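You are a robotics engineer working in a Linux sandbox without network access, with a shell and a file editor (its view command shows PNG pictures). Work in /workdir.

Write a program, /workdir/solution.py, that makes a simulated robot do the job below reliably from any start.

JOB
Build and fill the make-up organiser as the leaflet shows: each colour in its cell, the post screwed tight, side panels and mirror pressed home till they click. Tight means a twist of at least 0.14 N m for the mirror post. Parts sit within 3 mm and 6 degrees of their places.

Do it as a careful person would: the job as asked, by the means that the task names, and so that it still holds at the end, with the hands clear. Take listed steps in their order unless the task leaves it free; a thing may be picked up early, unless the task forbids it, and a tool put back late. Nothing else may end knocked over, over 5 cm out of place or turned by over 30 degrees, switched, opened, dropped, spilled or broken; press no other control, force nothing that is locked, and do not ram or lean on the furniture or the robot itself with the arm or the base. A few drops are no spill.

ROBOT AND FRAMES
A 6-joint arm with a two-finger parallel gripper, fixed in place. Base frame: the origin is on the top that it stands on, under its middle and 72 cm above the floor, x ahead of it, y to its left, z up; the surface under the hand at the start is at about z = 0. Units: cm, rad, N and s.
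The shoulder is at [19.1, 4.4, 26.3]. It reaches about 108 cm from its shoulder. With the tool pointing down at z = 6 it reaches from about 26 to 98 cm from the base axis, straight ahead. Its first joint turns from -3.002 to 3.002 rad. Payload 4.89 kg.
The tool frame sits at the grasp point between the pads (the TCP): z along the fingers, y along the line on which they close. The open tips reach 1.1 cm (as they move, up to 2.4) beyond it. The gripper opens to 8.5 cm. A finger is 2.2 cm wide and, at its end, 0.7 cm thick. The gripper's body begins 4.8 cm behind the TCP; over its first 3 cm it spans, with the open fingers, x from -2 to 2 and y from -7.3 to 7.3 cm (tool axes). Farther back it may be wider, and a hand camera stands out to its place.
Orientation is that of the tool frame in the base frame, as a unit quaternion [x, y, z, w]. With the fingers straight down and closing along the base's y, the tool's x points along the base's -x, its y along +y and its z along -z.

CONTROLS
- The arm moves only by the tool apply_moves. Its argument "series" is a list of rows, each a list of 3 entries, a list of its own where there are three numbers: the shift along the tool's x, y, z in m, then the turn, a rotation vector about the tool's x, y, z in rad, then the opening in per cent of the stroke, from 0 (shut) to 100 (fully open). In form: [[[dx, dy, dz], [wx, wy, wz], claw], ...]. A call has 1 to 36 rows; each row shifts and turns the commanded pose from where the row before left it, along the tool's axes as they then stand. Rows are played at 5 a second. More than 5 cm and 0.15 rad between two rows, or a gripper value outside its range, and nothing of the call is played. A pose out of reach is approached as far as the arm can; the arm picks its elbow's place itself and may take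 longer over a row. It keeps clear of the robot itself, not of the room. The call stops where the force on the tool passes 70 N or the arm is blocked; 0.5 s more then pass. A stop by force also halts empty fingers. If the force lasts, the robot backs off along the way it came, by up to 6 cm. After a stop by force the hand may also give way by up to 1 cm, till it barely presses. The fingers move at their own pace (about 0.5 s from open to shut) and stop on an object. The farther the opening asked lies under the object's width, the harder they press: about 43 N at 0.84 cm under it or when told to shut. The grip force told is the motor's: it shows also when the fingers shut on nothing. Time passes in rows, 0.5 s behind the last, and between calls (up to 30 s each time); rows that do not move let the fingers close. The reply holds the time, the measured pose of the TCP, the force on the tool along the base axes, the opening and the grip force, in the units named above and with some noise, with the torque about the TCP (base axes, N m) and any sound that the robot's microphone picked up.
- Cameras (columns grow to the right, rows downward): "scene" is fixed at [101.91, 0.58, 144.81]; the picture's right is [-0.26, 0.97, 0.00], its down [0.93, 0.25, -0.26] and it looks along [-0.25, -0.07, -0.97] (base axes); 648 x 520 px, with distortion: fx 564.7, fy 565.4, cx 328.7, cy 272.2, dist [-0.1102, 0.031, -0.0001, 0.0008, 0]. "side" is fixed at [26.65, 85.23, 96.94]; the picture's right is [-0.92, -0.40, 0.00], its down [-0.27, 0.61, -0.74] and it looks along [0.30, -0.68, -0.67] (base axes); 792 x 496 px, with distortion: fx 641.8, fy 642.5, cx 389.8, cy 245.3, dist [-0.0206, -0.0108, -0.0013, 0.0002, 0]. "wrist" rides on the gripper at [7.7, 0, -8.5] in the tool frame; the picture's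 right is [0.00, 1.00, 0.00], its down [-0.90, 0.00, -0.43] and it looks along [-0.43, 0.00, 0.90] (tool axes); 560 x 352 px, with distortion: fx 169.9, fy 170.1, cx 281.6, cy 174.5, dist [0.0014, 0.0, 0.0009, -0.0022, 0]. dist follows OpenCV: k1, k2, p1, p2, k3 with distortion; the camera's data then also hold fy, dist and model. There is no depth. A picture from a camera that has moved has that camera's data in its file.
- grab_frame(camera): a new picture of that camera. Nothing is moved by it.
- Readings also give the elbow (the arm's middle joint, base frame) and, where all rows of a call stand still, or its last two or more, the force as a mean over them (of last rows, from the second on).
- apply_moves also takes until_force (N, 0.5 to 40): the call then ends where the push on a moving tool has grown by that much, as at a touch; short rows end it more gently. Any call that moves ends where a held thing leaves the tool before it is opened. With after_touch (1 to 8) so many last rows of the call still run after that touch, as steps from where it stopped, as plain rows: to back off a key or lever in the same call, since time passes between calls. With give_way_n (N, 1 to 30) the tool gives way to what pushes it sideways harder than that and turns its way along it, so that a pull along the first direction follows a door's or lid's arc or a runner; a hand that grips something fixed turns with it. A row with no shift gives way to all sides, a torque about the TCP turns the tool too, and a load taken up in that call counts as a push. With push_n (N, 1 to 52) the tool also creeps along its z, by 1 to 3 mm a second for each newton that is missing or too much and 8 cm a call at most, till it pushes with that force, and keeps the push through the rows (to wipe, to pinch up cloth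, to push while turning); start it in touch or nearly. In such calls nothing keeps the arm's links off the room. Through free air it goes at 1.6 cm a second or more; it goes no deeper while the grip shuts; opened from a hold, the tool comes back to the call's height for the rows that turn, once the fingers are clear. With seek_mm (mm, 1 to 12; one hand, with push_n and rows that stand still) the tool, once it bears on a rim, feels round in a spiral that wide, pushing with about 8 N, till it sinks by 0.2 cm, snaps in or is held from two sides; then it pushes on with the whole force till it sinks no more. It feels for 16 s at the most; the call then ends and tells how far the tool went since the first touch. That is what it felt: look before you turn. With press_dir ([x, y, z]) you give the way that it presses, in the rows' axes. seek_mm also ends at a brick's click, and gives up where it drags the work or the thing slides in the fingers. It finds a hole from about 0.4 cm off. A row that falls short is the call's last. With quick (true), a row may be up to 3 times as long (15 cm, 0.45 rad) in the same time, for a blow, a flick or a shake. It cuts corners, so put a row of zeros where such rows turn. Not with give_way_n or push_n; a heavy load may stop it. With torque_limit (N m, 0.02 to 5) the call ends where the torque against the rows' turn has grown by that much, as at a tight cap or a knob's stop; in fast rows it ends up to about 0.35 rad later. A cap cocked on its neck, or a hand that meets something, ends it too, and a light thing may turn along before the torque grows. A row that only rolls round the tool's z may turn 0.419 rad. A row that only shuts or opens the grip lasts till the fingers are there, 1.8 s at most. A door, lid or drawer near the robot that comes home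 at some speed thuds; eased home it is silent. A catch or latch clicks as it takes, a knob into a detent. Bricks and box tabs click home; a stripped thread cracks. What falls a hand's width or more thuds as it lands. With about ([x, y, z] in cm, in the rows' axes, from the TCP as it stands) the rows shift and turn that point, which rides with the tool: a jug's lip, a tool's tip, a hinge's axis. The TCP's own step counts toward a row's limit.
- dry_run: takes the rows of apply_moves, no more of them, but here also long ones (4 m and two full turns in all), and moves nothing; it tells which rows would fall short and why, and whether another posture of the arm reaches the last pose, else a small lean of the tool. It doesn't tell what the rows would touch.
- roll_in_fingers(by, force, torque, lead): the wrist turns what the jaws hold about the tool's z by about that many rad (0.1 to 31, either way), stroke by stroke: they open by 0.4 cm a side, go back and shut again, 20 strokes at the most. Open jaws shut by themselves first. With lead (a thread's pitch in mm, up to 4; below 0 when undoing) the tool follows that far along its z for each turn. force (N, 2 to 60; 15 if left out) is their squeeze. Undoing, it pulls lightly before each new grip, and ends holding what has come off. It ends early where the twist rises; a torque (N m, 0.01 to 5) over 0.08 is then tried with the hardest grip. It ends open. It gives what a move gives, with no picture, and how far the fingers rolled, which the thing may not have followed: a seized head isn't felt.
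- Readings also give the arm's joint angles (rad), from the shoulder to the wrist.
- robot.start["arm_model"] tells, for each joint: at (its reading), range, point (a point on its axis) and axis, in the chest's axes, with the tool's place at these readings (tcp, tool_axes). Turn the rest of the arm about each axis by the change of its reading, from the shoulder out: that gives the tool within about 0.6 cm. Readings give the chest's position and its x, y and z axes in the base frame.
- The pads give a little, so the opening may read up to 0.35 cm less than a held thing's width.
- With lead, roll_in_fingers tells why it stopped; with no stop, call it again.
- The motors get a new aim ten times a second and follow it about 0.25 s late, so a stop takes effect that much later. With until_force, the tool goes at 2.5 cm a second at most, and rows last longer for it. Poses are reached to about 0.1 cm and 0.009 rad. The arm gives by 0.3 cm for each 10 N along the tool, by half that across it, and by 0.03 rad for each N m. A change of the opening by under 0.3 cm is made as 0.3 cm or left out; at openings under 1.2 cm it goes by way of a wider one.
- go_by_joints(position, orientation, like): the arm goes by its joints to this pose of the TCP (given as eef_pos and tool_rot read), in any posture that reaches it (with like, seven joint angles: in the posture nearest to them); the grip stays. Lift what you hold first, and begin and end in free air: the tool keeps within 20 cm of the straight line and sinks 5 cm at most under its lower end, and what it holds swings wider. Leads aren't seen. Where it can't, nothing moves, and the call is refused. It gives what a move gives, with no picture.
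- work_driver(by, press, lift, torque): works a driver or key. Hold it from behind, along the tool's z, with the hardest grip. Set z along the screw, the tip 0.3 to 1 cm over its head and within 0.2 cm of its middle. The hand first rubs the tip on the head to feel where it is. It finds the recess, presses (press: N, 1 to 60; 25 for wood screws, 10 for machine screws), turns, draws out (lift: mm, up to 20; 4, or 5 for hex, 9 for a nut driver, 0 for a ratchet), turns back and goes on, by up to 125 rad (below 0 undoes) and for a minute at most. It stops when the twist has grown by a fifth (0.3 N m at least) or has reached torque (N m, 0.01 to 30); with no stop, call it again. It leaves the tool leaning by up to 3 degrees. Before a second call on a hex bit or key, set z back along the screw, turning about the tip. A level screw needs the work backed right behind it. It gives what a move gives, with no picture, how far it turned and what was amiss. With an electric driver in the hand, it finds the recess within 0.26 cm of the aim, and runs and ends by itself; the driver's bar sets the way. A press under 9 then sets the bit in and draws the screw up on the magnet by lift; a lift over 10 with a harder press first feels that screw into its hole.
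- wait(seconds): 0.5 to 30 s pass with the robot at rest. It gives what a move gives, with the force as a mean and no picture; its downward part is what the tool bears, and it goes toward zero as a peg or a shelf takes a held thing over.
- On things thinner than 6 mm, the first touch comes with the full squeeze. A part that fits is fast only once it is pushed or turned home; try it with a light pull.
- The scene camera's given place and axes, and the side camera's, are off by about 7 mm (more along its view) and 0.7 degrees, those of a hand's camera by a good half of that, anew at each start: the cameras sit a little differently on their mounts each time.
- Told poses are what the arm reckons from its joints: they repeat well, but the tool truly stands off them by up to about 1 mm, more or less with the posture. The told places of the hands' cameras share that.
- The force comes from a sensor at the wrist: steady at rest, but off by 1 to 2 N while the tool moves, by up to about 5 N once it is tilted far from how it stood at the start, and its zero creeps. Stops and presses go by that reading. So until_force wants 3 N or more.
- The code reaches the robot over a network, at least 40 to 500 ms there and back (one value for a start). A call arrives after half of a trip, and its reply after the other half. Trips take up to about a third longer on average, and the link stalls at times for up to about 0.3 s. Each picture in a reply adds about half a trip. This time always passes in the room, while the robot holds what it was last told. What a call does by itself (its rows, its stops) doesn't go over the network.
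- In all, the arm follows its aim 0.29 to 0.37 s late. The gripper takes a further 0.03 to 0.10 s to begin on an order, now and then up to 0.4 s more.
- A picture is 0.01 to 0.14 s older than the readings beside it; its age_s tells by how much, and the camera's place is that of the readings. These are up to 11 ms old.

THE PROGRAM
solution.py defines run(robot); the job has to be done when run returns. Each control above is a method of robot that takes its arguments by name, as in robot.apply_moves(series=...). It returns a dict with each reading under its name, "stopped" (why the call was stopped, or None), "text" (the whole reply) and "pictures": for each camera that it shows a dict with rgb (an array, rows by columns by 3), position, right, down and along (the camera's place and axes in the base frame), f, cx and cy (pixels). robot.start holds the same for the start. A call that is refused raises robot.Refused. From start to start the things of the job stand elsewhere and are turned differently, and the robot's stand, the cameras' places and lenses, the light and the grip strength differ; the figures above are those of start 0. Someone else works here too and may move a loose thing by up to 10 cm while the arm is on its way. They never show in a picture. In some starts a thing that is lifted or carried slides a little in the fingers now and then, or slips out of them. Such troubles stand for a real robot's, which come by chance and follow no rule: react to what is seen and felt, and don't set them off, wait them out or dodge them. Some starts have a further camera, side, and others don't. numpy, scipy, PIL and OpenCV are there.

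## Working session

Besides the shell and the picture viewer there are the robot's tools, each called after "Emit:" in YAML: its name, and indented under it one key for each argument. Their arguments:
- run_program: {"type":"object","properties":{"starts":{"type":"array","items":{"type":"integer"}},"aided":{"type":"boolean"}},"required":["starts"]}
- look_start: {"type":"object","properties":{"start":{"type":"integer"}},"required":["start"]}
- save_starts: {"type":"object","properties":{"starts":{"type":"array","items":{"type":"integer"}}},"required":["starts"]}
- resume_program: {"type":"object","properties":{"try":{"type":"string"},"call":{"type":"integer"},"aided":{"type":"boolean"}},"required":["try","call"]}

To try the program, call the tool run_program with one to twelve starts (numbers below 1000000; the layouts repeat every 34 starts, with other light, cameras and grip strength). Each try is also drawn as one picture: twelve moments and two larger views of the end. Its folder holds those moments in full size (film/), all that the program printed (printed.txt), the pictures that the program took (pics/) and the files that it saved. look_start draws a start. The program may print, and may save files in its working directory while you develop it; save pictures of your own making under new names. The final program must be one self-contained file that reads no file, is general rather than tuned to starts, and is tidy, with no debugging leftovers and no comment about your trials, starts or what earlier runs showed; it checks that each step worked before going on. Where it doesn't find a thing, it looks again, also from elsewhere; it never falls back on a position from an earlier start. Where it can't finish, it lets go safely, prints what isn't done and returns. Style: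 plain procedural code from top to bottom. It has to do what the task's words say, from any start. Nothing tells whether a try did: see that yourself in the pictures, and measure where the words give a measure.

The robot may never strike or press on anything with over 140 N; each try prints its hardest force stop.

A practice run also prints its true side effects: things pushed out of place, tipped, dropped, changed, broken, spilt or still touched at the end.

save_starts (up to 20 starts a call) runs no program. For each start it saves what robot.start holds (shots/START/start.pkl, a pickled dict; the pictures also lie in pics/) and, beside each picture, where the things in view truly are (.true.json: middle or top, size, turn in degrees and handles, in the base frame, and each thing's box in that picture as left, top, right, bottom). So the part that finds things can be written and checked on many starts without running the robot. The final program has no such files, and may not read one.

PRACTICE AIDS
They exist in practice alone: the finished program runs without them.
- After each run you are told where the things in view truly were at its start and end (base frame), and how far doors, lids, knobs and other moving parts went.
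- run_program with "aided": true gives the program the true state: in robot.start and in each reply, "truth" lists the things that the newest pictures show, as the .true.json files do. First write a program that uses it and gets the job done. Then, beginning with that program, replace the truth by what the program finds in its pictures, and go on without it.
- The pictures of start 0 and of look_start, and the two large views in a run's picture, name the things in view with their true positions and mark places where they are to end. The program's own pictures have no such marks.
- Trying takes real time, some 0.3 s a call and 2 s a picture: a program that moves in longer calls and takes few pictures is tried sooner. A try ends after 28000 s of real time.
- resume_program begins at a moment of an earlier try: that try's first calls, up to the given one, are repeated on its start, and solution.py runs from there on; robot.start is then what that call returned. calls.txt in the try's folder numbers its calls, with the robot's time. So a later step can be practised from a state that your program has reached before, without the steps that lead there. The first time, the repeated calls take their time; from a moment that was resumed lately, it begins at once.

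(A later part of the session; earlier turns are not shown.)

```bash
cd /workdir/dev; cat src/55_grips.py src/60_survey.py src/70_choose.py
```

```text
# ---------------------------------------------------------------------------------------------
# The steps of the leaflet, and the ways of holding each part

CLOSING = dict(x=spin(QUARTER) @ DOWN, y=DOWN, z=frame(turn=QUARTER * X) @ DOWN)
UPRIGHT, ON_SIDE, ON_END, IN_SLOT = frame(turn=QUARTER * np.array([0 * X, -X, Y, Y]))


def grips(points, closing, width, depth, cost=0.0, final=True, pitches=range(24), corner=False, flips=(0, np.pi)):
    """Grips that close along an axis of the part and reach so deep past a point, pitched in steps of 15 degrees.

    Only a final grip will do for fitting the part. A corner grip holds the point at a corner of the pads.
    """
    return [Record(width=width, cost=cost, final=final,
                   pose=frame(point) @ CLOSING[closing] @ frame(turn=pitch * np.pi / 12 * Y) @ spin(flip)
                   @ frame((side, 0, depth - tip_length(width))))
            for point in points for pitch in pitches for flip in flips for side in ((-1, 1) if corner else (0,))]


def round_grips(height, width, depth, cost=0.0, **more):
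    return grips([height * Z], 'y', width, depth, cost, flips=(0,), **more)


def new_part(name, shapes, turns, home, entry, holds, board, seats=(), fastening=None, stages=(UPRIGHT,),
             way=-Z, handover=(0, 0, 0)):
    """A part that enters its place along way, for so many cm, till the fingers leave it at home plus handover.

    stages are the rests by way of which it can be turned upright.
    """
    rests = [frame(turn=k * np.pi / 6 * X) for k in (range(7) if turns > 1 else range(-5, 7))]
    rests += [] if turns > 2 else [ON_END, inv(ON_END)][:3 - turns]
    return new_thing(name, shapes, turns, rests, 7.0, home=home, entry=entry, grips=holds, board=board, seats=seats,
                     way=way, handover=handover, fastening=fastening, stages=stages, done=False)


def leaflet_steps(left, right):
    """The parts in the order in which the leaflet has them fitted."""
    parts = [new_part('long divider', LONG_SHAPES, 2, frame(TRAY), 2.2,
                      grips([(0, 0, 2.2)], 'y', 0.4, 0.8) + grips([(3.8, 0, 2.2)], 'y', 0.4, 0.8, 0.3)
                      + grips([(0, 0, 1.5), (3.8, 0, 1.5)], 'z', 3, 0.1, final=False, corner=True),
                      left, [LONG_SEAT], stages=(UPRIGHT, IN_SLOT))]
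    for x, seat, name in zip((-1.9, 1.9), SHORT_SEATS, ('left', 'right')):
        parts.append(new_part(f'{name} short divider', SHORT_SHAPES, 2, frame(TRAY + x * X, QUARTER * Z), 3,
                              grips([(1.9, 0, 2.2)], 'y', 0.4, 0.8) + grips([(1.9, 0, 2.6)], 'y', 0.4, 0.5, 0.4)
                              + grips([(1.2, 0, 1.5), (2.6, 0, 1.5)], 'z', 3, 0.1, final=False, corner=True),
                              left, [seat], stages=(UPRIGHT, IN_SLOT)))
    for x, seat, name in zip((-3.2, 3.2), SIDE_SEATS, ('left', 'right')):
        parts.append(new_part(f'{name} side panel', SIDE_SHAPES, 2, frame(STAND + (x, 0, -0.8), QUARTER * Z), 0.8,
                              grips([(0, 0, 4.4)], 'y', 0.6, 1)
                              + grips([(0, 0, 2.4), (0, 0, 3.6)], 'x', 5.8, 0.15, final=False, corner=True),
                              right, [seat], fastening='click'))
    parts.append(new_part('top panel', TOP_SHAPES, 2, frame(STAND + (ROOF - FLOOR) * Z), 1,
                          grips([(0, 0, 0.4)], 'y', 5.8, 0.25) + grips([(2, 0, 0.4)], 'y', 5.8, 0.25, 0.3)
                          + grips([(0, 0, 0.4), (2.5, 0, 0.4)], 'y', 5.8, 0.2, 0.3, corner=True),
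                          right, stages=(UPRIGHT, ON_END)))
    parts.append(new_part('drawer', DRAWER_SHAPES, 1, frame(STAND), 3,
                          grips([(0, -1.7, 2.2)], 'x', 5.6, 0.9)
                          + grips([(0, 0, 2.2), (0, 1.5, 2.2)], 'x', 5.6, 0.7, final=False)
                          + grips([(-1.9, 0, 2.2), (1.9, 0, 2.2)], 'y', 5.6, 0.6, final=False),
                          right, fastening='slide', stages=(UPRIGHT, ON_SIDE), way=Y, handover=(0, -2.8, 0.13)))
    for y, row in zip((1.9, -1.9), ROWS):
        for x, colour in zip((-3.8, 0, 3.8), row):
            parts.append(new_part(f'{colour} bottle', bottle_shapes(colour), 24, frame(TRAY + (x, y, 0)), 3,
                                  round_grips(6, 1.5, 1.1) + round_grips(4.9, 1.5, 0.6, 0.3)
                                  + round_grips(1.9, 3.06, 0.7, 0.3, final=False),
                                  left, stages=(UPRIGHT, ON_SIDE)))
    parts.append(new_part('brush cup', CUP_SHAPES, 24, frame(RING), 0.6,
                          round_grips(5.8, 4.8, 1.2) + round_grips(3.6, 4.8, 0.9, 0.2),
                          right, stages=(UPRIGHT, ON_SIDE)))
    parts.append(new_part('ring dish', DISH_SHAPES, 24, frame(STAND + (ROOF + 0.8 - FLOOR) * Z), 0.6,
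                          round_grips(1.4, 4, 0.6) + round_grips(1.4, 4, 0.3, 0.3), right, stages=(UPRIGHT, ON_SIDE)))
    parts.append(new_part('mirror post', POST_SHAPES, 24, frame(STUD), 1.15,
                          round_grips(8.6, 2.4, 0.9, pitches=[0]) + round_grips(8.6, 2.4, 0.5, final=False)
                          + round_grips(5.5, 1.15, 0.4, final=False), right, fastening='screw'))
    parts.append(new_part('mirror', MIRROR_SHAPES, 1, frame(STUD + 9.5 * Z), 1.2,
                          grips([(0, 0, 9.2)], 'y', 1, 1) + grips([(0, 0, 0.8)], 'x', 1.6, 0.5, 0.3),
                          right, fastening='click'))
    return parts


def new_job(robot):
    wood = np.array([0.19, -0.38, 5.1]), 0.1        # any pale wood, till the base has been seen
    job = Record(robot=robot, arm=arm_model(robot.start), held=None, opening=STROKE, clicked=False, unseen=[],
                 dice=np.random.default_rng(0),
                 mounts=dict(wrist=np.eye(4), scene=np.eye(4)), balances=dict(wrist=wood, scene=wood),
                 base=new_thing('base', BASE_SHAPES), leaflet=new_thing('leaflet', LEAFLET_SHAPES),
                 boards=[new_thing('left board', LEFT_BOARD_SHAPES, side=-1),
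                         new_thing('right board', RIGHT_BOARD_SHAPES, side=1)])
    job.parts = leaflet_steps(*job.boards)
    job.things = [new_thing('stand', ROBOT_STAND_SHAPES, pose=np.eye(4)), job.base, job.leaflet, *job.boards, *job.parts]
    read(job, robot.start)
    job.aim = job.tool
    return job


# ---------------------------------------------------------------------------------------------
# Finding the kit

def find_base(job):
    """Finds the base in the fixed camera's picture, swinging the arm aside if it is in the way."""
    axis = frame(job.arm.points[0])
    start = raised(job.aim, max(0, 36 - job.aim[2, 3]))
    for swing in (0, 0.6, -0.6, 1.2):
        if swing:
            move(job, raised(job.aim, start[2, 3] - job.aim[2, 3]))
            travel(job, axis @ spin(swing * np.sign(-job.arm.at[0])) @ inv(axis) @ start)
        view = look(job, 'scene')
        if find(job, [view], job.base, 30 * X, 75) and job.base.merit > SURE:
            balance(job, [view])
            return view
    raise Setback('the base is nowhere to be seen')


def calibrate(job):
    """Finds how both cameras sit on their mounts, from views of the base from all sides."""
    base = job.base
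    for _ in range(3):
        overview = find_base(job)
        job.leaflet.pose = base.pose
        job.unseen = [(new_thing('unseen', UNSEEN_SHAPES), base.pose)]
        views = []
        for turn, pitch in ((0, 0), (1, 0.5), (2, 0), (-1, -0.5)):
            travel(job, vantage(job, place_of(base.pose, (-3, 0, FLOOR)), 19, heading_of(base.pose) + turn * QUARTER, pitch))
            views.append(look(job))
        balance(job, views)
        find(job, views, base, base.pose[:3, 3], 5)
        base.pose, share = fit(views, base, raised(base.pose, -base.pose[2, 3]), [1, 1, 0.002, 0.001, 0.001, 0.1],
                               (1, 0.7, 0.4, 0.3, 0.15, 0.15), mount=job.mounts['wrist'])
        if share > 0.5:
            balance(job, views)
            fit([overview], base, base.pose, np.full(6, 1e-5), (3, 2, 1.2, 0.7, 0.4, 0.4), mount=job.mounts['scene'])
            job.layout = job.leaflet.pose = base.pose
            return
        job.mounts['wrist'][:] = np.eye(4)
    raise Setback('the base does not show clearly')


def survey(job):
    """Finds the boards to either side of the base, and the parts on and around them."""
    views = {-1: [], 1: []}
    for side in (1, -1):
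        for x, y in ((23, -13), (37, -4)):
            spot = place_of(job.layout, (x * side, y, BOARD))
            travel(job, vantage(job, spot, 27, heading_of(job.layout) + QUARTER))
            views[side].append(look(job))
        views[-side].append(look(job, 'scene'))
    job.surveyed = views
    job.unseen = []
    for board in job.boards:
        seen, beside = views[board.side], place_of(job.layout, 30 * board.side * X)
        if find(job, seen, board, beside, 15) and board.pose[:3, 0] @ job.layout[:3, 0] < 0:
            find(job, seen, board, beside, 15, [board.pose @ spin(np.pi)])
        for part in sorted(job.parts, key=lambda part: not len(part.seats)):
            if part.board is board:
                find(job, seen, part, beside, 26, [] if board.pose is None else [board.pose @ seat for seat in part.seats])


# ---------------------------------------------------------------------------------------------
# Choosing a grip

TAKING, LEAVING = 1.3, 0.8                   # how much wider than the part the fingers open to take it and to leave it
SPARE_PLACES = frame([(x, y, 0) for x in (-9, 0, 9) for y in (-14, 13)])      # on the mat, before and behind the base


def lean_costs(tools):
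    """What it costs to hold the hand off the vertical. The fingers have to close about level."""
    lean = np.arccos(np.clip(-tools[..., 2, 2], -1, 1))
    return np.where((lean < 1.65) & (np.abs(tools[..., 2, 1]) < 0.45), lean ** 2 + np.abs(tools[..., 2, 1]), np.inf)


def easiest(job, tools, checks):
    """The cost and the index of the easiest of the tool poses.

    Each check is a shift, a distance back along the fingers, an opening, and solids to keep clear of there.
    """
    costs = lean_costs(tools)
    for shift, back, opening, solids in checks:
        left = np.isfinite(costs)
        if left.any():
            gap, joints = room(job, frame(shift) @ tools[left] @ frame(-back * Z), hand_balls(min(opening, STROKE)), solids)
            winding = 0.002 * np.abs(joints[:, 5] - job.joints[5]) + 0.1 * np.maximum(np.abs(joints[:, 5]) - 2.5, 0)
            costs[left] += np.where(gap > 0.08, 0.4 * np.maximum(0.5 - gap, 0) + winding, np.inf)
    return costs.min(), costs.argmin()


def easiest_take(job, part, grip):
    """The cost of taking the part by this grip, and the best of its like-looking poses to take it in."""
    poses, wide = part.pose @ part.turns, grip.width + TAKING
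    others, everything = obstacles(job, part), obstacles(job)
    cost, best = easiest(job, poses @ grip.pose, [(0 * Z, 0, grip.width, others), (3 * Z, 0, grip.width, others),
                                                  *[(0 * Z, back, wide, everything) for back in (0, 1.5, 3.5, 7)]])
    return cost, poses[best]


def easiest_put(job, part, held_by, width, goals, back):
    """The cost of bringing the part to one of the goals from so far back, and the best of them."""
    others = obstacles(job, part)
    cost, best = easiest(job, goals @ held_by, [(0 * Z, 0, width, others), (back / 2, 0, width, others), (back, 0, width, others),
                                                *[(0 * Z, far, width + LEAVING, others) for far in (0, 1.5, 3.5, 7)]])
    return cost, goals[best]


def choose(job, part, goals, back, final):
    """The easiest grip by which the part can be both taken and brought to one of the goals, if there is any."""
    grips = [grip for grip in part.grips if grip.final or not final]
    poses = np.array([grip.pose for grip in grips])[:, None]
    bounds = (lean_costs(part.pose @ part.turns @ poses).min(1) + lean_costs(goals @ poses).min(1)
              + [grip.cost for grip in grips])
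    best = None
    for k in np.argsort(bounds):
        least, grip = best.cost if best else np.inf, grips[k]
        if bounds[k] >= least - 0.05:
            break
        taking, pose = easiest_take(job, part, grip)
        if taking + grip.cost < least:
            putting, goal = easiest_put(job, part, grip.pose, grip.width, goals, back)
            if taking + putting + grip.cost < least:
                best = Record(cost=taking + putting + grip.cost, grip=grip, pose=pose, goal=goal, final=final)
    return best


def way_home(job, part):
    """The poses in which the fingers may leave the part at its home, and the way back to where it enters."""
    return job.base.pose @ frame(part.handover) @ part.home @ part.turns, job.base.pose[:3, :3] @ (-part.way * (part.entry + 1))


def spare_poses(job, part, rest):
    """Free poses in which the part can be set down in this rest: on the mat, or a thin one on end in a slot of the base."""
    if rest is IN_SLOT:
        poses = job.base.pose @ frame([STAND + (x, 0, -0.8) for x in (-3.2, 3.2)])[:, None] @ spin([QUARTER, -QUARTER])
    else:
        poses = job.layout @ SPARE_PLACES[:, None] @ spin(np.arange(8) * np.pi / 4)
    rests = (rest @ part.turns[:1 if rest is UPRIGHT else 2] @ frame(-part.middle))
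    rests = raised(rests, -apply(rests, part.edges[0])[..., 2].min(1))
    poses = (poses[:, :, None] @ rests).reshape(-1, 4, 4)
    gap = solid_gaps(apply(raised(poses, 0.1), part.points), obstacles(job, part), 2).min(1)
    return poses[gap > (0.03 if rest is IN_SLOT else 1.5)]


def plan(job, part):
    """How to take the part: so as to bring it home, or else so as to set it down where it can be taken better."""
    choice = choose(job, part, *way_home(job, part), True)
    for rest in part.stages:
        goals = spare_poses(job, part, rest) if choice is None else []
        if len(goals):
            choice = choose(job, part, goals, 2 * Z, False)
    if choice is None:
        raise Setback('there is no way to take it')
    return choice
```

```bash
cd /workdir/dev; cat src/75_watch.py src/80_handle.py; cat log.py trace.py build.py
```

```text
# ---------------------------------------------------------------------------------------------
# Keeping track

def at_home(job, part):
    off, angle = misplacement(part, part.pose, job.base.pose @ part.home)
    return off < (0.25 if part.fastening == 'slide' else 0.4) and angle < 0.11


def views_of(job, point, far):
    """Two pictures of the point, from different sides."""
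    views, heading = [], heading_of(job.aim) + np.pi
    if job.held is None:
        job.opening = STROKE
    for turn, pitch in ((0, 0.25), (-np.sign(job.joints[5]) * QUARTER, -0.25)):
        travel(job, vantage(job, point, far, heading - turn, pitch))
        views.append(look(job))
    return views


def follow_base(job, views):
    """Finds the base anew, as it lies loose. What has been fitted goes with it."""
    base, before = job.base, job.base.pose
    fitted = [(part, inv(before) @ part.pose) for part in job.parts if part.done]
    base.pose, share = slid(views, base, before, standing(job, base) + in_hand(job), (0.6, 0.3, 0.15, 0.15))
    if share < 0.4:
        for part, _ in fitted:
            part.pose = None
        find(job, views, base, before[:3, 3], 14, [before])
    for part, seat in fitted:
        part.pose = base.pose @ seat
    if share < 0.4:
        base.pose, share = slid(views, base, base.pose, standing(job, base) + in_hand(job), (0.3, 0.15))
    return share > 0.3


def review(job, views, centre, reach):
    """Follows up the parts within reach of the centre that the views show not to be where they were."""
    for part in job.parts:
        if part is not job.held and part.pose is not None and norm(part.pose[:3, 3] - centre) < reach:
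            before = part.pose
            share, count = agreement(job, views, part, before, standing(job, part) + in_hand(job))
            if share < 0.25 and count > 40:
                find(job, views, part, before[:3, 3], 12, [before])
                part.pose = part.pose if part.merit > SURE else before
                part.done = part.done and at_home(job, part)


def locate(job, part):
    """Looks for the part where it was, then ever farther about, and lastly from close by."""
    sides = [part.board.side, 0, -part.board.side]
    places = [(place_of(job.layout, (30 * side, y, 0)), 32, 24) for side in sides for y in (-14, 4)]
    if part.pose is not None:
        last = place_of(part.pose, part.middle) * (1, 1, 0) + 2 * Z
        places = [(last, 17, 8), (last, 27, 20)] + places
    for point, far, reach in places:
        views = views_of(job, point, far)
        if find(job, views, part, point, reach, [] if part.pose is None else [part.pose]) and far > 20:
            point = place_of(part.pose, part.middle)
            views = views_of(job, point, 17)
            find(job, views, part, point, 6, [part.pose])
        review(job, views, point, 20)
        if part.merit > SURE:
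            return
    raise Setback('it is nowhere to be seen')


def lookouts(job, tool):
    """Two free poses to look from with open fingers: straight behind the tool pose, and beside that."""
    for back in range(6, 20, 2):
        tools = tool @ frame([(0, 0, -back), (0, 6, -back), (0, -6, -back)])
        gap = room(job, tools, hand_balls(STROKE), obstacles(job))[0]
        if gap[0] > 0.5 and gap[1:].max() > 0.5:
            return tools[0], tools[1 + gap[1:].argmax()]
    raise Setback('there is no place to look from')


def follow_hold(job, view, least):
    """Finds how the held part lies in the fingers, and takes that on if it has slid by more than least."""
    part, believed = job.held, job.tool @ job.hold
    pose, share = fit([view], part, believed, [0.5, 0.002, 0.5, 0.001, 0.15, 0.001], (0.6, 0.4, 0.2, 0.15), pivot=job.tool)
    slide = norm(apply(pose, part.points) - apply(believed, part.points), axis=1).max()
    if slide > least and share > 0.3:
        job.hold = inv(job.tool) @ pose


# ---------------------------------------------------------------------------------------------
# Taking, fitting and leaving a part

LEEWAYS = {None: 0.3, 'slide': 0.3, 'click': 0.55, 'screw': 1.3}      # how far short of home a part stops till it is fastened
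NUDGES = [radius * np.array([np.cos(angle), np.sin(angle), 0])
          for radius, turns in ((0, [0]), (0.13, [0, 3, 1.5, 4.5]), (0, [0]), (0.17, [0.75, 3.75, 2.25, 5.25]),
                                (0, [0]), (0.27, [0, 3, 1.5, 4.5]))
          for angle in np.multiply(turns, np.pi / 3)]


def take(job, part, choice):
    """Looks at the part from behind the chosen grip, and takes it."""
    behind, beside = lookouts(job, choice.pose @ choice.grip.pose)
    job.opening, part.pose = STROKE, choice.pose
    travel(job, beside)
    views = [look(job)]
    move(job, behind)
    views.append(look(job))
    centre = place_of(part.pose, part.middle)
    find(job, views, part, centre, 6, [part.pose])
    if part.merit < SURE or agreement(job, views[1:], part, part.pose, standing(job, part))[0] < 0.25:
        raise Setback('it does not show where it was')
    review(job, views, centre, 20)
    if np.any(misplacement(part, part.pose, choice.pose) > (1.5, 0.3)):
        return False
    choice = plan(job, part)
    goal = choice.pose @ choice.grip.pose
    job.grip, job.opening = choice.grip, min(choice.grip.width + TAKING, STROKE)
    if norm(twist(inv(behind) @ goal)[3:]) > 0.35:
        travel(job, goal @ frame(-7 * Z))
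    move(job, goal @ frame(-5 * Z), 1.5)
    if feel(job, goal, 6) > 0.25:
        job.grip.cost += 0.3
        move(job, job.aim @ frame(-6 * Z), 1)
        raise Setback('the fingers met something on their way')
    miss = twist(inv(job.tool) @ goal)
    set_fingers(job, 0)
    if abs(job.width - job.grip.width) > 0.45:
        job.grip.cost += 0.3
        withdraw(job, max(job.width, job.grip.width) + TAKING, 6)
        raise Setback('the fingers did not close on it as they should')
    job.held, job.hold = part, frame(miss[:3] * (1, 0, 1), miss[3:] * Y) @ inv(job.grip.pose)
    job.taken_at, job.clicked = choice.pose, False
    return choice


def withdraw(job, opening, far):
    """Opens the fingers and draws them back."""
    if job.held:
        follow(job, [job.tool])
        job.held.pose, job.held = job.tool @ job.hold, None
    set_fingers(job, opening)
    move(job, job.aim @ frame(-far * Z), 1.2)


def set_down(job, goal):
    """Lowers the held part to the goal till it stands, and leaves it there."""
    travel(job, raised(goal @ inv(job.hold), 2.5))
    feel(job, raised(goal @ inv(job.hold), -0.8), 4, 0.2)
    withdraw(job, job.grip.width + LEAVING, 7)


def put_aside(job):
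    """Sets the held part down at a spare place, or else where it was taken."""
    part = job.held
    goals = np.concatenate([spare_poses(job, part, rest) for rest in part.stages])
    cost, goal = easiest_put(job, part, inv(job.hold), job.grip.width, goals, 2 * Z) if len(goals) else (np.inf, None)
    set_down(job, goal if cost < np.inf else job.taken_at)


def insert(job, part, goal):
    """Feels the held part into its place, shifting it a little whenever it meets the rim."""
    seat, tries = inv(job.base.pose) @ goal, 0
    back = -part.way * (part.entry + 0.5)
    across = np.eye(3) if part.way[2] else np.array([X, 0.5 * Z, Y]).T

    def tool_at(shift):
        return job.base.pose @ frame(shift) @ seat @ inv(job.hold)

    travel(job, tool_at(back - part.way + Z))
    for tries, nudge in enumerate(NUDGES):
        if not nudge.any():
            move(job, tool_at(back - part.way + Z), 1)
            view = look(job)
            if not follow_base(job, [view]) and not follow_base(job, views_of(job, job.base.pose[:3, 3], 30)):
                raise Setback('the base does not show clearly')
            follow_hold(job, view, 0.1 if tries else 0.3)
        nudge = across @ nudge
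        travel(job, tool_at(nudge + back)) if norm((job.aim - tool_at(back))[:3, 3]) > 3 else move(job, tool_at(nudge + back), 1)
        if feel(job, tool_at(nudge + 0.15 * part.way), 9 if part.way[2] else 4, 0.25) < LEEWAYS[part.fastening] + 0.15:
            return
        move(job, tool_at(nudge + back), 0.5)
    raise Setback('it does not go in')


def press_home(job):
    """Presses the held part down, harder step by step, till it clicks."""
    start = job.aim
    for depth in np.arange(0.3, 2.5, 0.25):
        if job.clicked or job.reply['contact_force'][2] > 50:
            break
        follow(job, [raised(start, -depth)] * 2)
    if not job.clicked:
        withdraw(job, job.grip.width + LEAVING, 7)
        raise Setback('it did not click')


def screw_tight(job, part):
    """Screws the held post down till it is tight."""
    part.pose, job.held = job.base.pose @ part.home, None
    for _ in range(5):
        read(job, job.robot.roll_in_fingers(by=20, force=20, torque=0.2, lead=1))
        job.aim, job.opening = job.tool, job.width
        if 'rose to the torque' in str(job.reply['stopped']):
            return
    withdraw(job, job.grip.width + LEAVING, 7)
    raise Setback('it does not get tight')


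def push_shut(job, drawer):
    """Pushes the drawer home by its knob, with the edges of the shut fingers."""
    pushes = frame((0, -5.7, 1.4)) @ spin([QUARTER, -QUARTER])[:, None] @ DOWN @ frame(turn=np.outer([0, 0.2, -0.2], Y))
    pushes = (job.base.pose @ drawer.home @ pushes @ frame(-tip_length(0) * Z)).reshape(-1, 4, 4)
    out = -job.base.pose[:3, 1]
    far = np.clip((drawer.pose - job.base.pose @ drawer.home)[:3, 3] @ out, 0, 4) + 0.8
    cost, best = easiest(job, pushes, [(out * shift, 0, 0, obstacles(job, drawer)) for shift in (0, far)])
    if cost == np.inf:
        raise Setback('there is no room to push it shut')
    job.opening = 0
    travel(job, frame(out * far + 3 * Z) @ pushes[best])
    feel(job, frame(out * far) @ pushes[best], 5)
    feel(job, frame(-0.1 * out) @ pushes[best], 4, 0.2)
    move(job, frame(out) @ job.aim, 0.5)
    drawer.pose = job.base.pose @ drawer.home
    move(job, raised(job.aim, 1), 1)


def check(job, part):
    """Looks whether the part that the fingers have just left is at home."""
    behind, beside = lookouts(job, job.aim)
    move(job, behind, 1.5)
    set_fingers(job, STROKE)
    views = [look(job)]
    move(job, beside)
    views.append(look(job))
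    follow_base(job, views)
    find(job, views, part, part.pose[:3, 3], 6, [job.base.pose @ part.home])
    if part.merit < FOUND or not at_home(job, part):
        raise Setback('it does not sit in its place')
    part.done = True


# ---------------------------------------------------------------------------------------------
# The job

def entered(job, part):
    """Whether the part stands in its place, if not yet pressed or screwed down."""
    homes = raised(job.base.pose @ part.home, np.arange(0, LEEWAYS[part.fastening], 0.1))
    return any(np.all(misplacement(part, part.pose, home) < (0.35, 0.11)) for home in homes)


def advance(job, part):
    """Brings the part one step on: to a better rest, or home."""
    if part.merit < SURE:
        locate(job, part)
    off, angle = misplacement(part, part.pose, job.base.pose @ part.home)
    if part.fastening == 'slide' and off < 3.5 and angle < 0.1:
        push_shut(job, part)
        return check(job, part)
    if part.fastening is None and at_home(job, part):
        part.done = True
        return
    choice = take(job, part, plan(job, part))
    if not choice:
        return
    if not (choice.final and entered(job, part)):
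        move(job, raised(job.aim, 2.5), 0.6)
        if not choice.final:
            return set_down(job, choice.goal)
        insert(job, part, choice.goal)
    if part.fastening == 'click':
        press_home(job)
    if part.fastening == 'screw':
        screw_tight(job, part)
    part.done = part.fastening in ('click', 'screw')
    withdraw(job, job.grip.width + LEAVING, 0)
    if part.fastening == 'slide':
        withdraw(job, job.opening, 5)
        push_shut(job, part)
    check(job, part)


def install(job, part):
    """Gets the part home, starting afresh after each setback."""
    for _ in range(10):
        try:
            if job.held:
                put_aside(job)
            advance(job, part)
        except Setback as trouble:
            print(f'{part.name}: {trouble}; looking again')
            part.merit = 0
        if part.done:
            return


def run(robot):
    job = new_job(robot)
    try:
        calibrate(job)
        survey(job)
        for _ in range(3):
            for part in job.parts:
                if not part.done:
                    install(job, part)
            views = views_of(job, place_of(job.base.pose, FLOOR * Z), 27)
            follow_base(job, views)
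            review(job, views, job.base.pose[:3, 3], 25)
            if all(part.done for part in job.parts):
                break
    except (Setback, robot.Refused) as trouble:
        print(f'Cannot go on: {trouble}')
    undone = [part.name for part in job.parts if not part.done]
    print('Not done: ' + ', '.join(undone) if undone else 'The organiser is built and filled.')
import pickle as _pickle, time as _time


class _Abort(BaseException):
    pass


class _Logged:
    MOST_SIM, MOST_REAL = 1500, 3600

    def __init__(self, robot):
        self._robot, self.start, self.Refused, self.log = robot, robot.start, robot.Refused, []
        self.began, self.sim0 = _time.time(), robot.start['time']

    def __getattr__(self, name):
        def call(**kw):
            r = getattr(self._robot, name)(**kw)
            self.log.append((name, kw, dict(r)))
            if (r.get('time') or 0) - self.sim0 > self.MOST_SIM or _time.time() - self.began > self.MOST_REAL:
                raise _Abort('time guard')
            return r
        return call

    def save(self):
        _pickle.dump((self.start, self.log), open('log.pkl', 'wb'))


# ---- development trace
np.set_printoptions(suppress=True, linewidth=200, precision=2)
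_LINES, _STATES = [], []


def _note(job, *a):
    _LINES.append('%4d %5.0f ' % (len(job.robot.log), job.reply['time']) + ' '.join(str(x) for x in a))


def _wrap(name, after):
    inner = globals()[name]

    def outer(job, *a, **k):
        before = dict(base=job.base.pose, hold=getattr(job, 'hold', None), t=_time.time(),
                      pose=[getattr(x, 'pose', None) for x in a if hasattr(x, 'shapes')])
        try:
            out = inner(job, *a, **k)
        except Setback as e:
            if not hasattr(e, 'told'):
                e.told = True
                _note(job, '!!', name, e)
            raise
        after(job, out, before, *a, **k)
        return out
    globals()[name] = outer


def _found(job, out, b, views, thing, *a):
    old = b['pose'][0]
    _note(job, ' find', thing.name, '%.2f' % thing.merit, '' if old is None or not out else misplacement(thing, thing.pose, old),
          '' if thing.pose is None or job.base.pose is None else place_of(inv(job.base.pose) @ thing.pose), '' if thing.pose is None else 'up %.2f' % thing.pose[2, 2], '%.0fs' % (_time.time() - b['t']))
    _STATES.append((len(job.robot.log), thing.name, {t.name: t.pose for t in job.things}, dict(job.balances), {k: v.copy() for k, v in job.mounts.items()}, job.held and job.held.name, getattr(job, 'hold', None)))


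_lean = lambda T: round(np.degrees(np.arccos(np.clip(-T[2, 2], -1, 1))))
_wrap('find', _found)
_wrap('feel', lambda job, out, b, goal, force, *a: _note(job, ' feel', force, 'short %.2f' % out, 'miss', (job.tool - job.aim)[:3, 3], 'F', job.reply['contact_force'], job.reply.get('heard') or ''))
_wrap('plan', lambda job, c, b, part: _note(job, ' plan %.2f' % c.cost, 'final' if c.final else 'STAGE', _lean(c.pose @ c.grip.pose), _lean(c.goal @ c.grip.pose), place_of(c.grip.pose, tip_length(c.grip.width) * Z)))
_wrap('take', lambda job, out, b, *a: _note(job, ' took', bool(out), job.width, job.reply['finger_force']))
_wrap('follow_base', lambda job, out, b, *a: _note(job, ' base', out, twist(inv(b['base']) @ job.base.pose)[[0, 1, 5]] * (1, 1, 10)))
_wrap('follow_hold', lambda job, out, b, view, least: _note(job, ' hold', (lambda r: '%s %.2f' % (twist(inv(job.tool) @ r[0] @ inv(b['hold']))[[0, 2, 4]], r[1]))(fit([view], job.held, job.tool @ b['hold'], [0.5, 0.002, 0.5, 0.001, 0.15, 0.001], (0.6, 0.4, 0.2, 0.15), pivot=job.tool)), 'TAKEN' if job.hold is not b['hold'] else ''))
_wrap('press_home', lambda job, out, b: _note(job, ' pressed', [r['contact_force'][2] for n, k, r in job.robot.log[-6:] if 'contact_force' in r]))
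_wrap('screw_tight', lambda job, out, b, part: _note(job, ' screwed', place_of(inv(job.base.pose) @ job.tool @ job.hold), job.reply['text'].split('\n')[-3:]))
_wrap('advance', lambda job, out, b, part: _note(job, '==', part.name, 'done' if part.done else 'on'))
for _name in ('locate', 'insert', 'check', 'set_down', 'push_shut', 'travel'):
    _wrap(_name, lambda *a, **k: 0)
_run = run


def run(robot):
    robot = _Logged(robot)
    try:
        _run(robot)
    finally:
        open('trace.txt', 'w').write('\n'.join(_LINES) + '\n')
        _pickle.dump(_STATES, open('states.pkl', 'wb'))
        robot.save()
        print('calls', len(robot.log), 'cpu', round(_time.process_time()))
import sys,glob
core=''.join(open(f).read() for f in sorted(glob.glob('/workdir/dev/src/*.py')))
open('/workdir/dev/core.py','w').write(core)
open('/workdir/solution.py','w').write(core+''.join('\n\n'+open(f).read() for f in sys.argv[1:]))
```

View /workdir/start0/pics/000_scene.png

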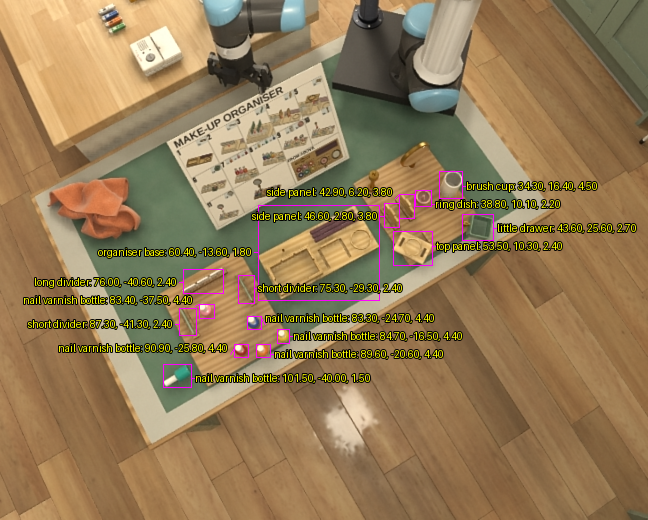

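View /workdir/start0/pics/000_side.png

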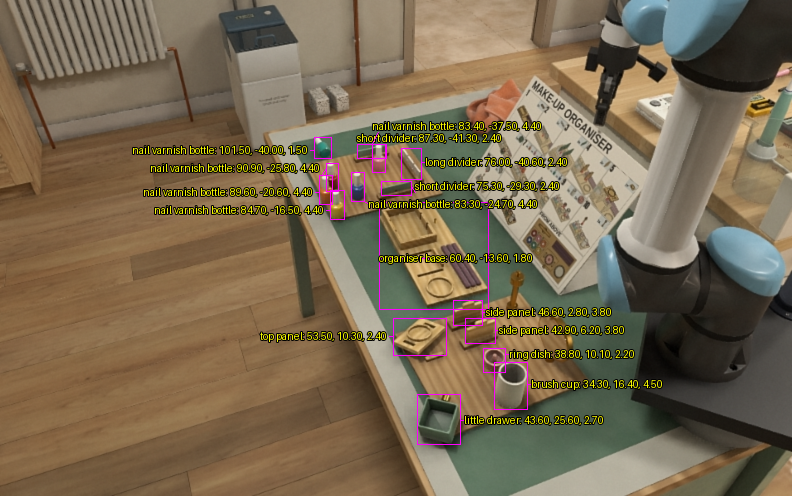

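```bash
cd /workdir; ls; ls dev; ls tries 2>/dev/null | tail -30; ls shots | head -50; cat dev/data.py dev/fake.py dev/sub.py | head -150
```

```text
camlib.py
dev
dump.py
dump2.py
pics
runs
shots
solution.py
start0
build.py
cal_scene.pkl
col1.py
col2.py
col3.py
core.py
d1.py
d2.py
d3.py
d4.py
d5.py
d6.py
d7.py
d8.py
d9.py
data.py
dbg.py
e1.py
e2.py
e3.py
e4.py
e5.py
e6.py
ev.py
explore1.py
explore2.py
explore3.py
fake.py
geo1.py
geo2.py
geo3.py
geo4.py
geo5.py
geo6.py
geohead.py
lab.py
labels
log.pkl
log.py
look1.py
m1.py
mech1.py
mech2.py
probe.txt
replay.py
shapefit.py
showlog.py
src
src_v1
sub.py
surv1.py
t1.py
t10.py
t2.py
t3.py
t4.py
t5.py
t6.py
t7.py
t8.py
t9.py
trace.py
vis.py
0
1
10
11
12
13
14
15
16
17
18
19
2
21
22
23
24
25
26
27
28
29
3
30
31
32
33
4
5
6
7
8
9
from dbg import *
import core, replay
STARTS=[34,35,41,46,50,56,60,61,66,67]
ORDER=['base','long divider','left short divider','right short divider','red bottle','pink bottle','orange bottle','blue bottle','teal bottle','yellow bottle','top panel','drawer','ring dish','brush cup','left side panel','right side panel']
class Data:
    def __init__(s,run,n):
        d='/workdir/runs/%03d_start%d'%(run,n); s.n=n
        s.start,s.log=pickle.load(open(d+'/log.pkl','rb'))
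        s.marks=pickle.load(open(d+'/marks.pkl','rb')) if run==12 else None
        s.job=new_job(Record(start=s.start)); s.T={t.name:t for t in s.job.things}
    def view(s,call):
        job=s.job; r=[r for _,_,r in s.log[:call] if 'eef_pos' in r]; read(job,r[-1] if r else s.start); job.aim=job.tool
        c=s.log[call-1][1]['camera']; return new_view(job,c,s.log[call-1][2]['pictures'][c])
    def frames(s,upto=None): return [i+1 for i,x in enumerate(s.log[:upto]) if x[0]=='grab_frame']
    def truths(s):
        out={}
        for r in [s.start]+[r for _,_,r in s.log]:
            for t in r.get('truth') or []:
                k=[k for k in out if k[0]==t['name'] and (norm(np.subtract(k[1],t['centre']))<1 or t['name']=='organiser base')]
                out[k[0] if k else (t['name'],tuple(t['centre']))]=t
        return list(out.values())
def labelled(n):
    D=Data(12,n); D.true,D.job.mounts,D.job.balances=pickle.load(open('/workdir/dev/labels/%d.pkl'%n,'rb'))
    for k,p in D.true.items(): D.T[k].pose=p
    D.job.layout=D.true['leaflet']; return D
def viewsets(D):
    fr=D.frames(); end=D.marks[0][1]; sv=[f for f in fr if f<=end][-6:]
    right=[sv[0],sv[1],sv[5]]; left=[sv[3],sv[4],sv[2]]; out=[]
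    for p in D.job.parts: out.append(('survey',p.name,left if p.board.side<0 else right))
    for kind,call,what in D.marks[1:]:
        fs=[f for f in fr if f<=call][-2:]
        if kind=='odd': what=min(D.job.parts,key=lambda p:norm(place_of(D.true[p.name],p.middle)-what['centre'])).name
        out.append((kind,what,fs))
    return out
# a kinematic stand-in, to catch slips of the pen before a real try
import sys; sys.path[:0]=['/workdir']
import solution as S, numpy as np, camlib
from scipy.spatial.transform import Rotation
class Fake:
    Refused=ValueError
    def __init__(s,n):
        s.start=camlib.start(n); s.T=S.frame(s.start['eef_pos'],Rotation.from_quat(s.start['tool_rot']).as_rotvec()); s.w=8.5; s.arm=S.arm_model(s.start); s.rows=0
    def r(s):
        d=dict(s.start); q,ok=S.solve_joints(s.arm,s.T[None]); d.update({'eef_pos':s.T[:3,3],'tool_rot':Rotation.from_matrix(s.T[:3,:3]).as_quat(),'grip_width':s.w,'joint angles':np.insert(q[0],2,0),'text':'','stopped':None}); d.pop('arm_model'); return d
    def apply_moves(s,series,**k):
        for a,b,c in series:
            assert np.linalg.norm(a)<=.05 and np.linalg.norm(b)<=.15 and 0<=c<=100,(a,b,c)
            s.T=s.T@S.frame(np.array(a)*100,b); s.w=c*.085; s.rows+=1
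        print(len(series),S.twist(s.T).round(1)); return s.r()
    def grab_frame(s,camera):
        p=dict(s.start['pictures'][camera]); return {'pictures':{camera:p}}
    def roll_in_fingers(s,**k): return s.r()
if __name__=='__main__': S.run(Fake(int(sys.argv[1])))
def sub(f,a,b):
    f='/workdir/dev/src/'+[x for x in __import__('os').listdir('/workdir/dev/src') if x.startswith(str(f))][0]
    s=open(f).read(); assert s.count(a)==1,(f,s.count(a),a); open(f,'w').write(s.replace(a,b))
def cut(f,a,b,new):
    f='/workdir/dev/src/'+[x for x in __import__('os').listdir('/workdir/dev/src') if x.startswith(str(f))][0]
    s=open(f).read(); i=s.index(a); j=s.index(b,i) if b else len(s); open(f,'w').write(s[:i]+new+s[j:])
```

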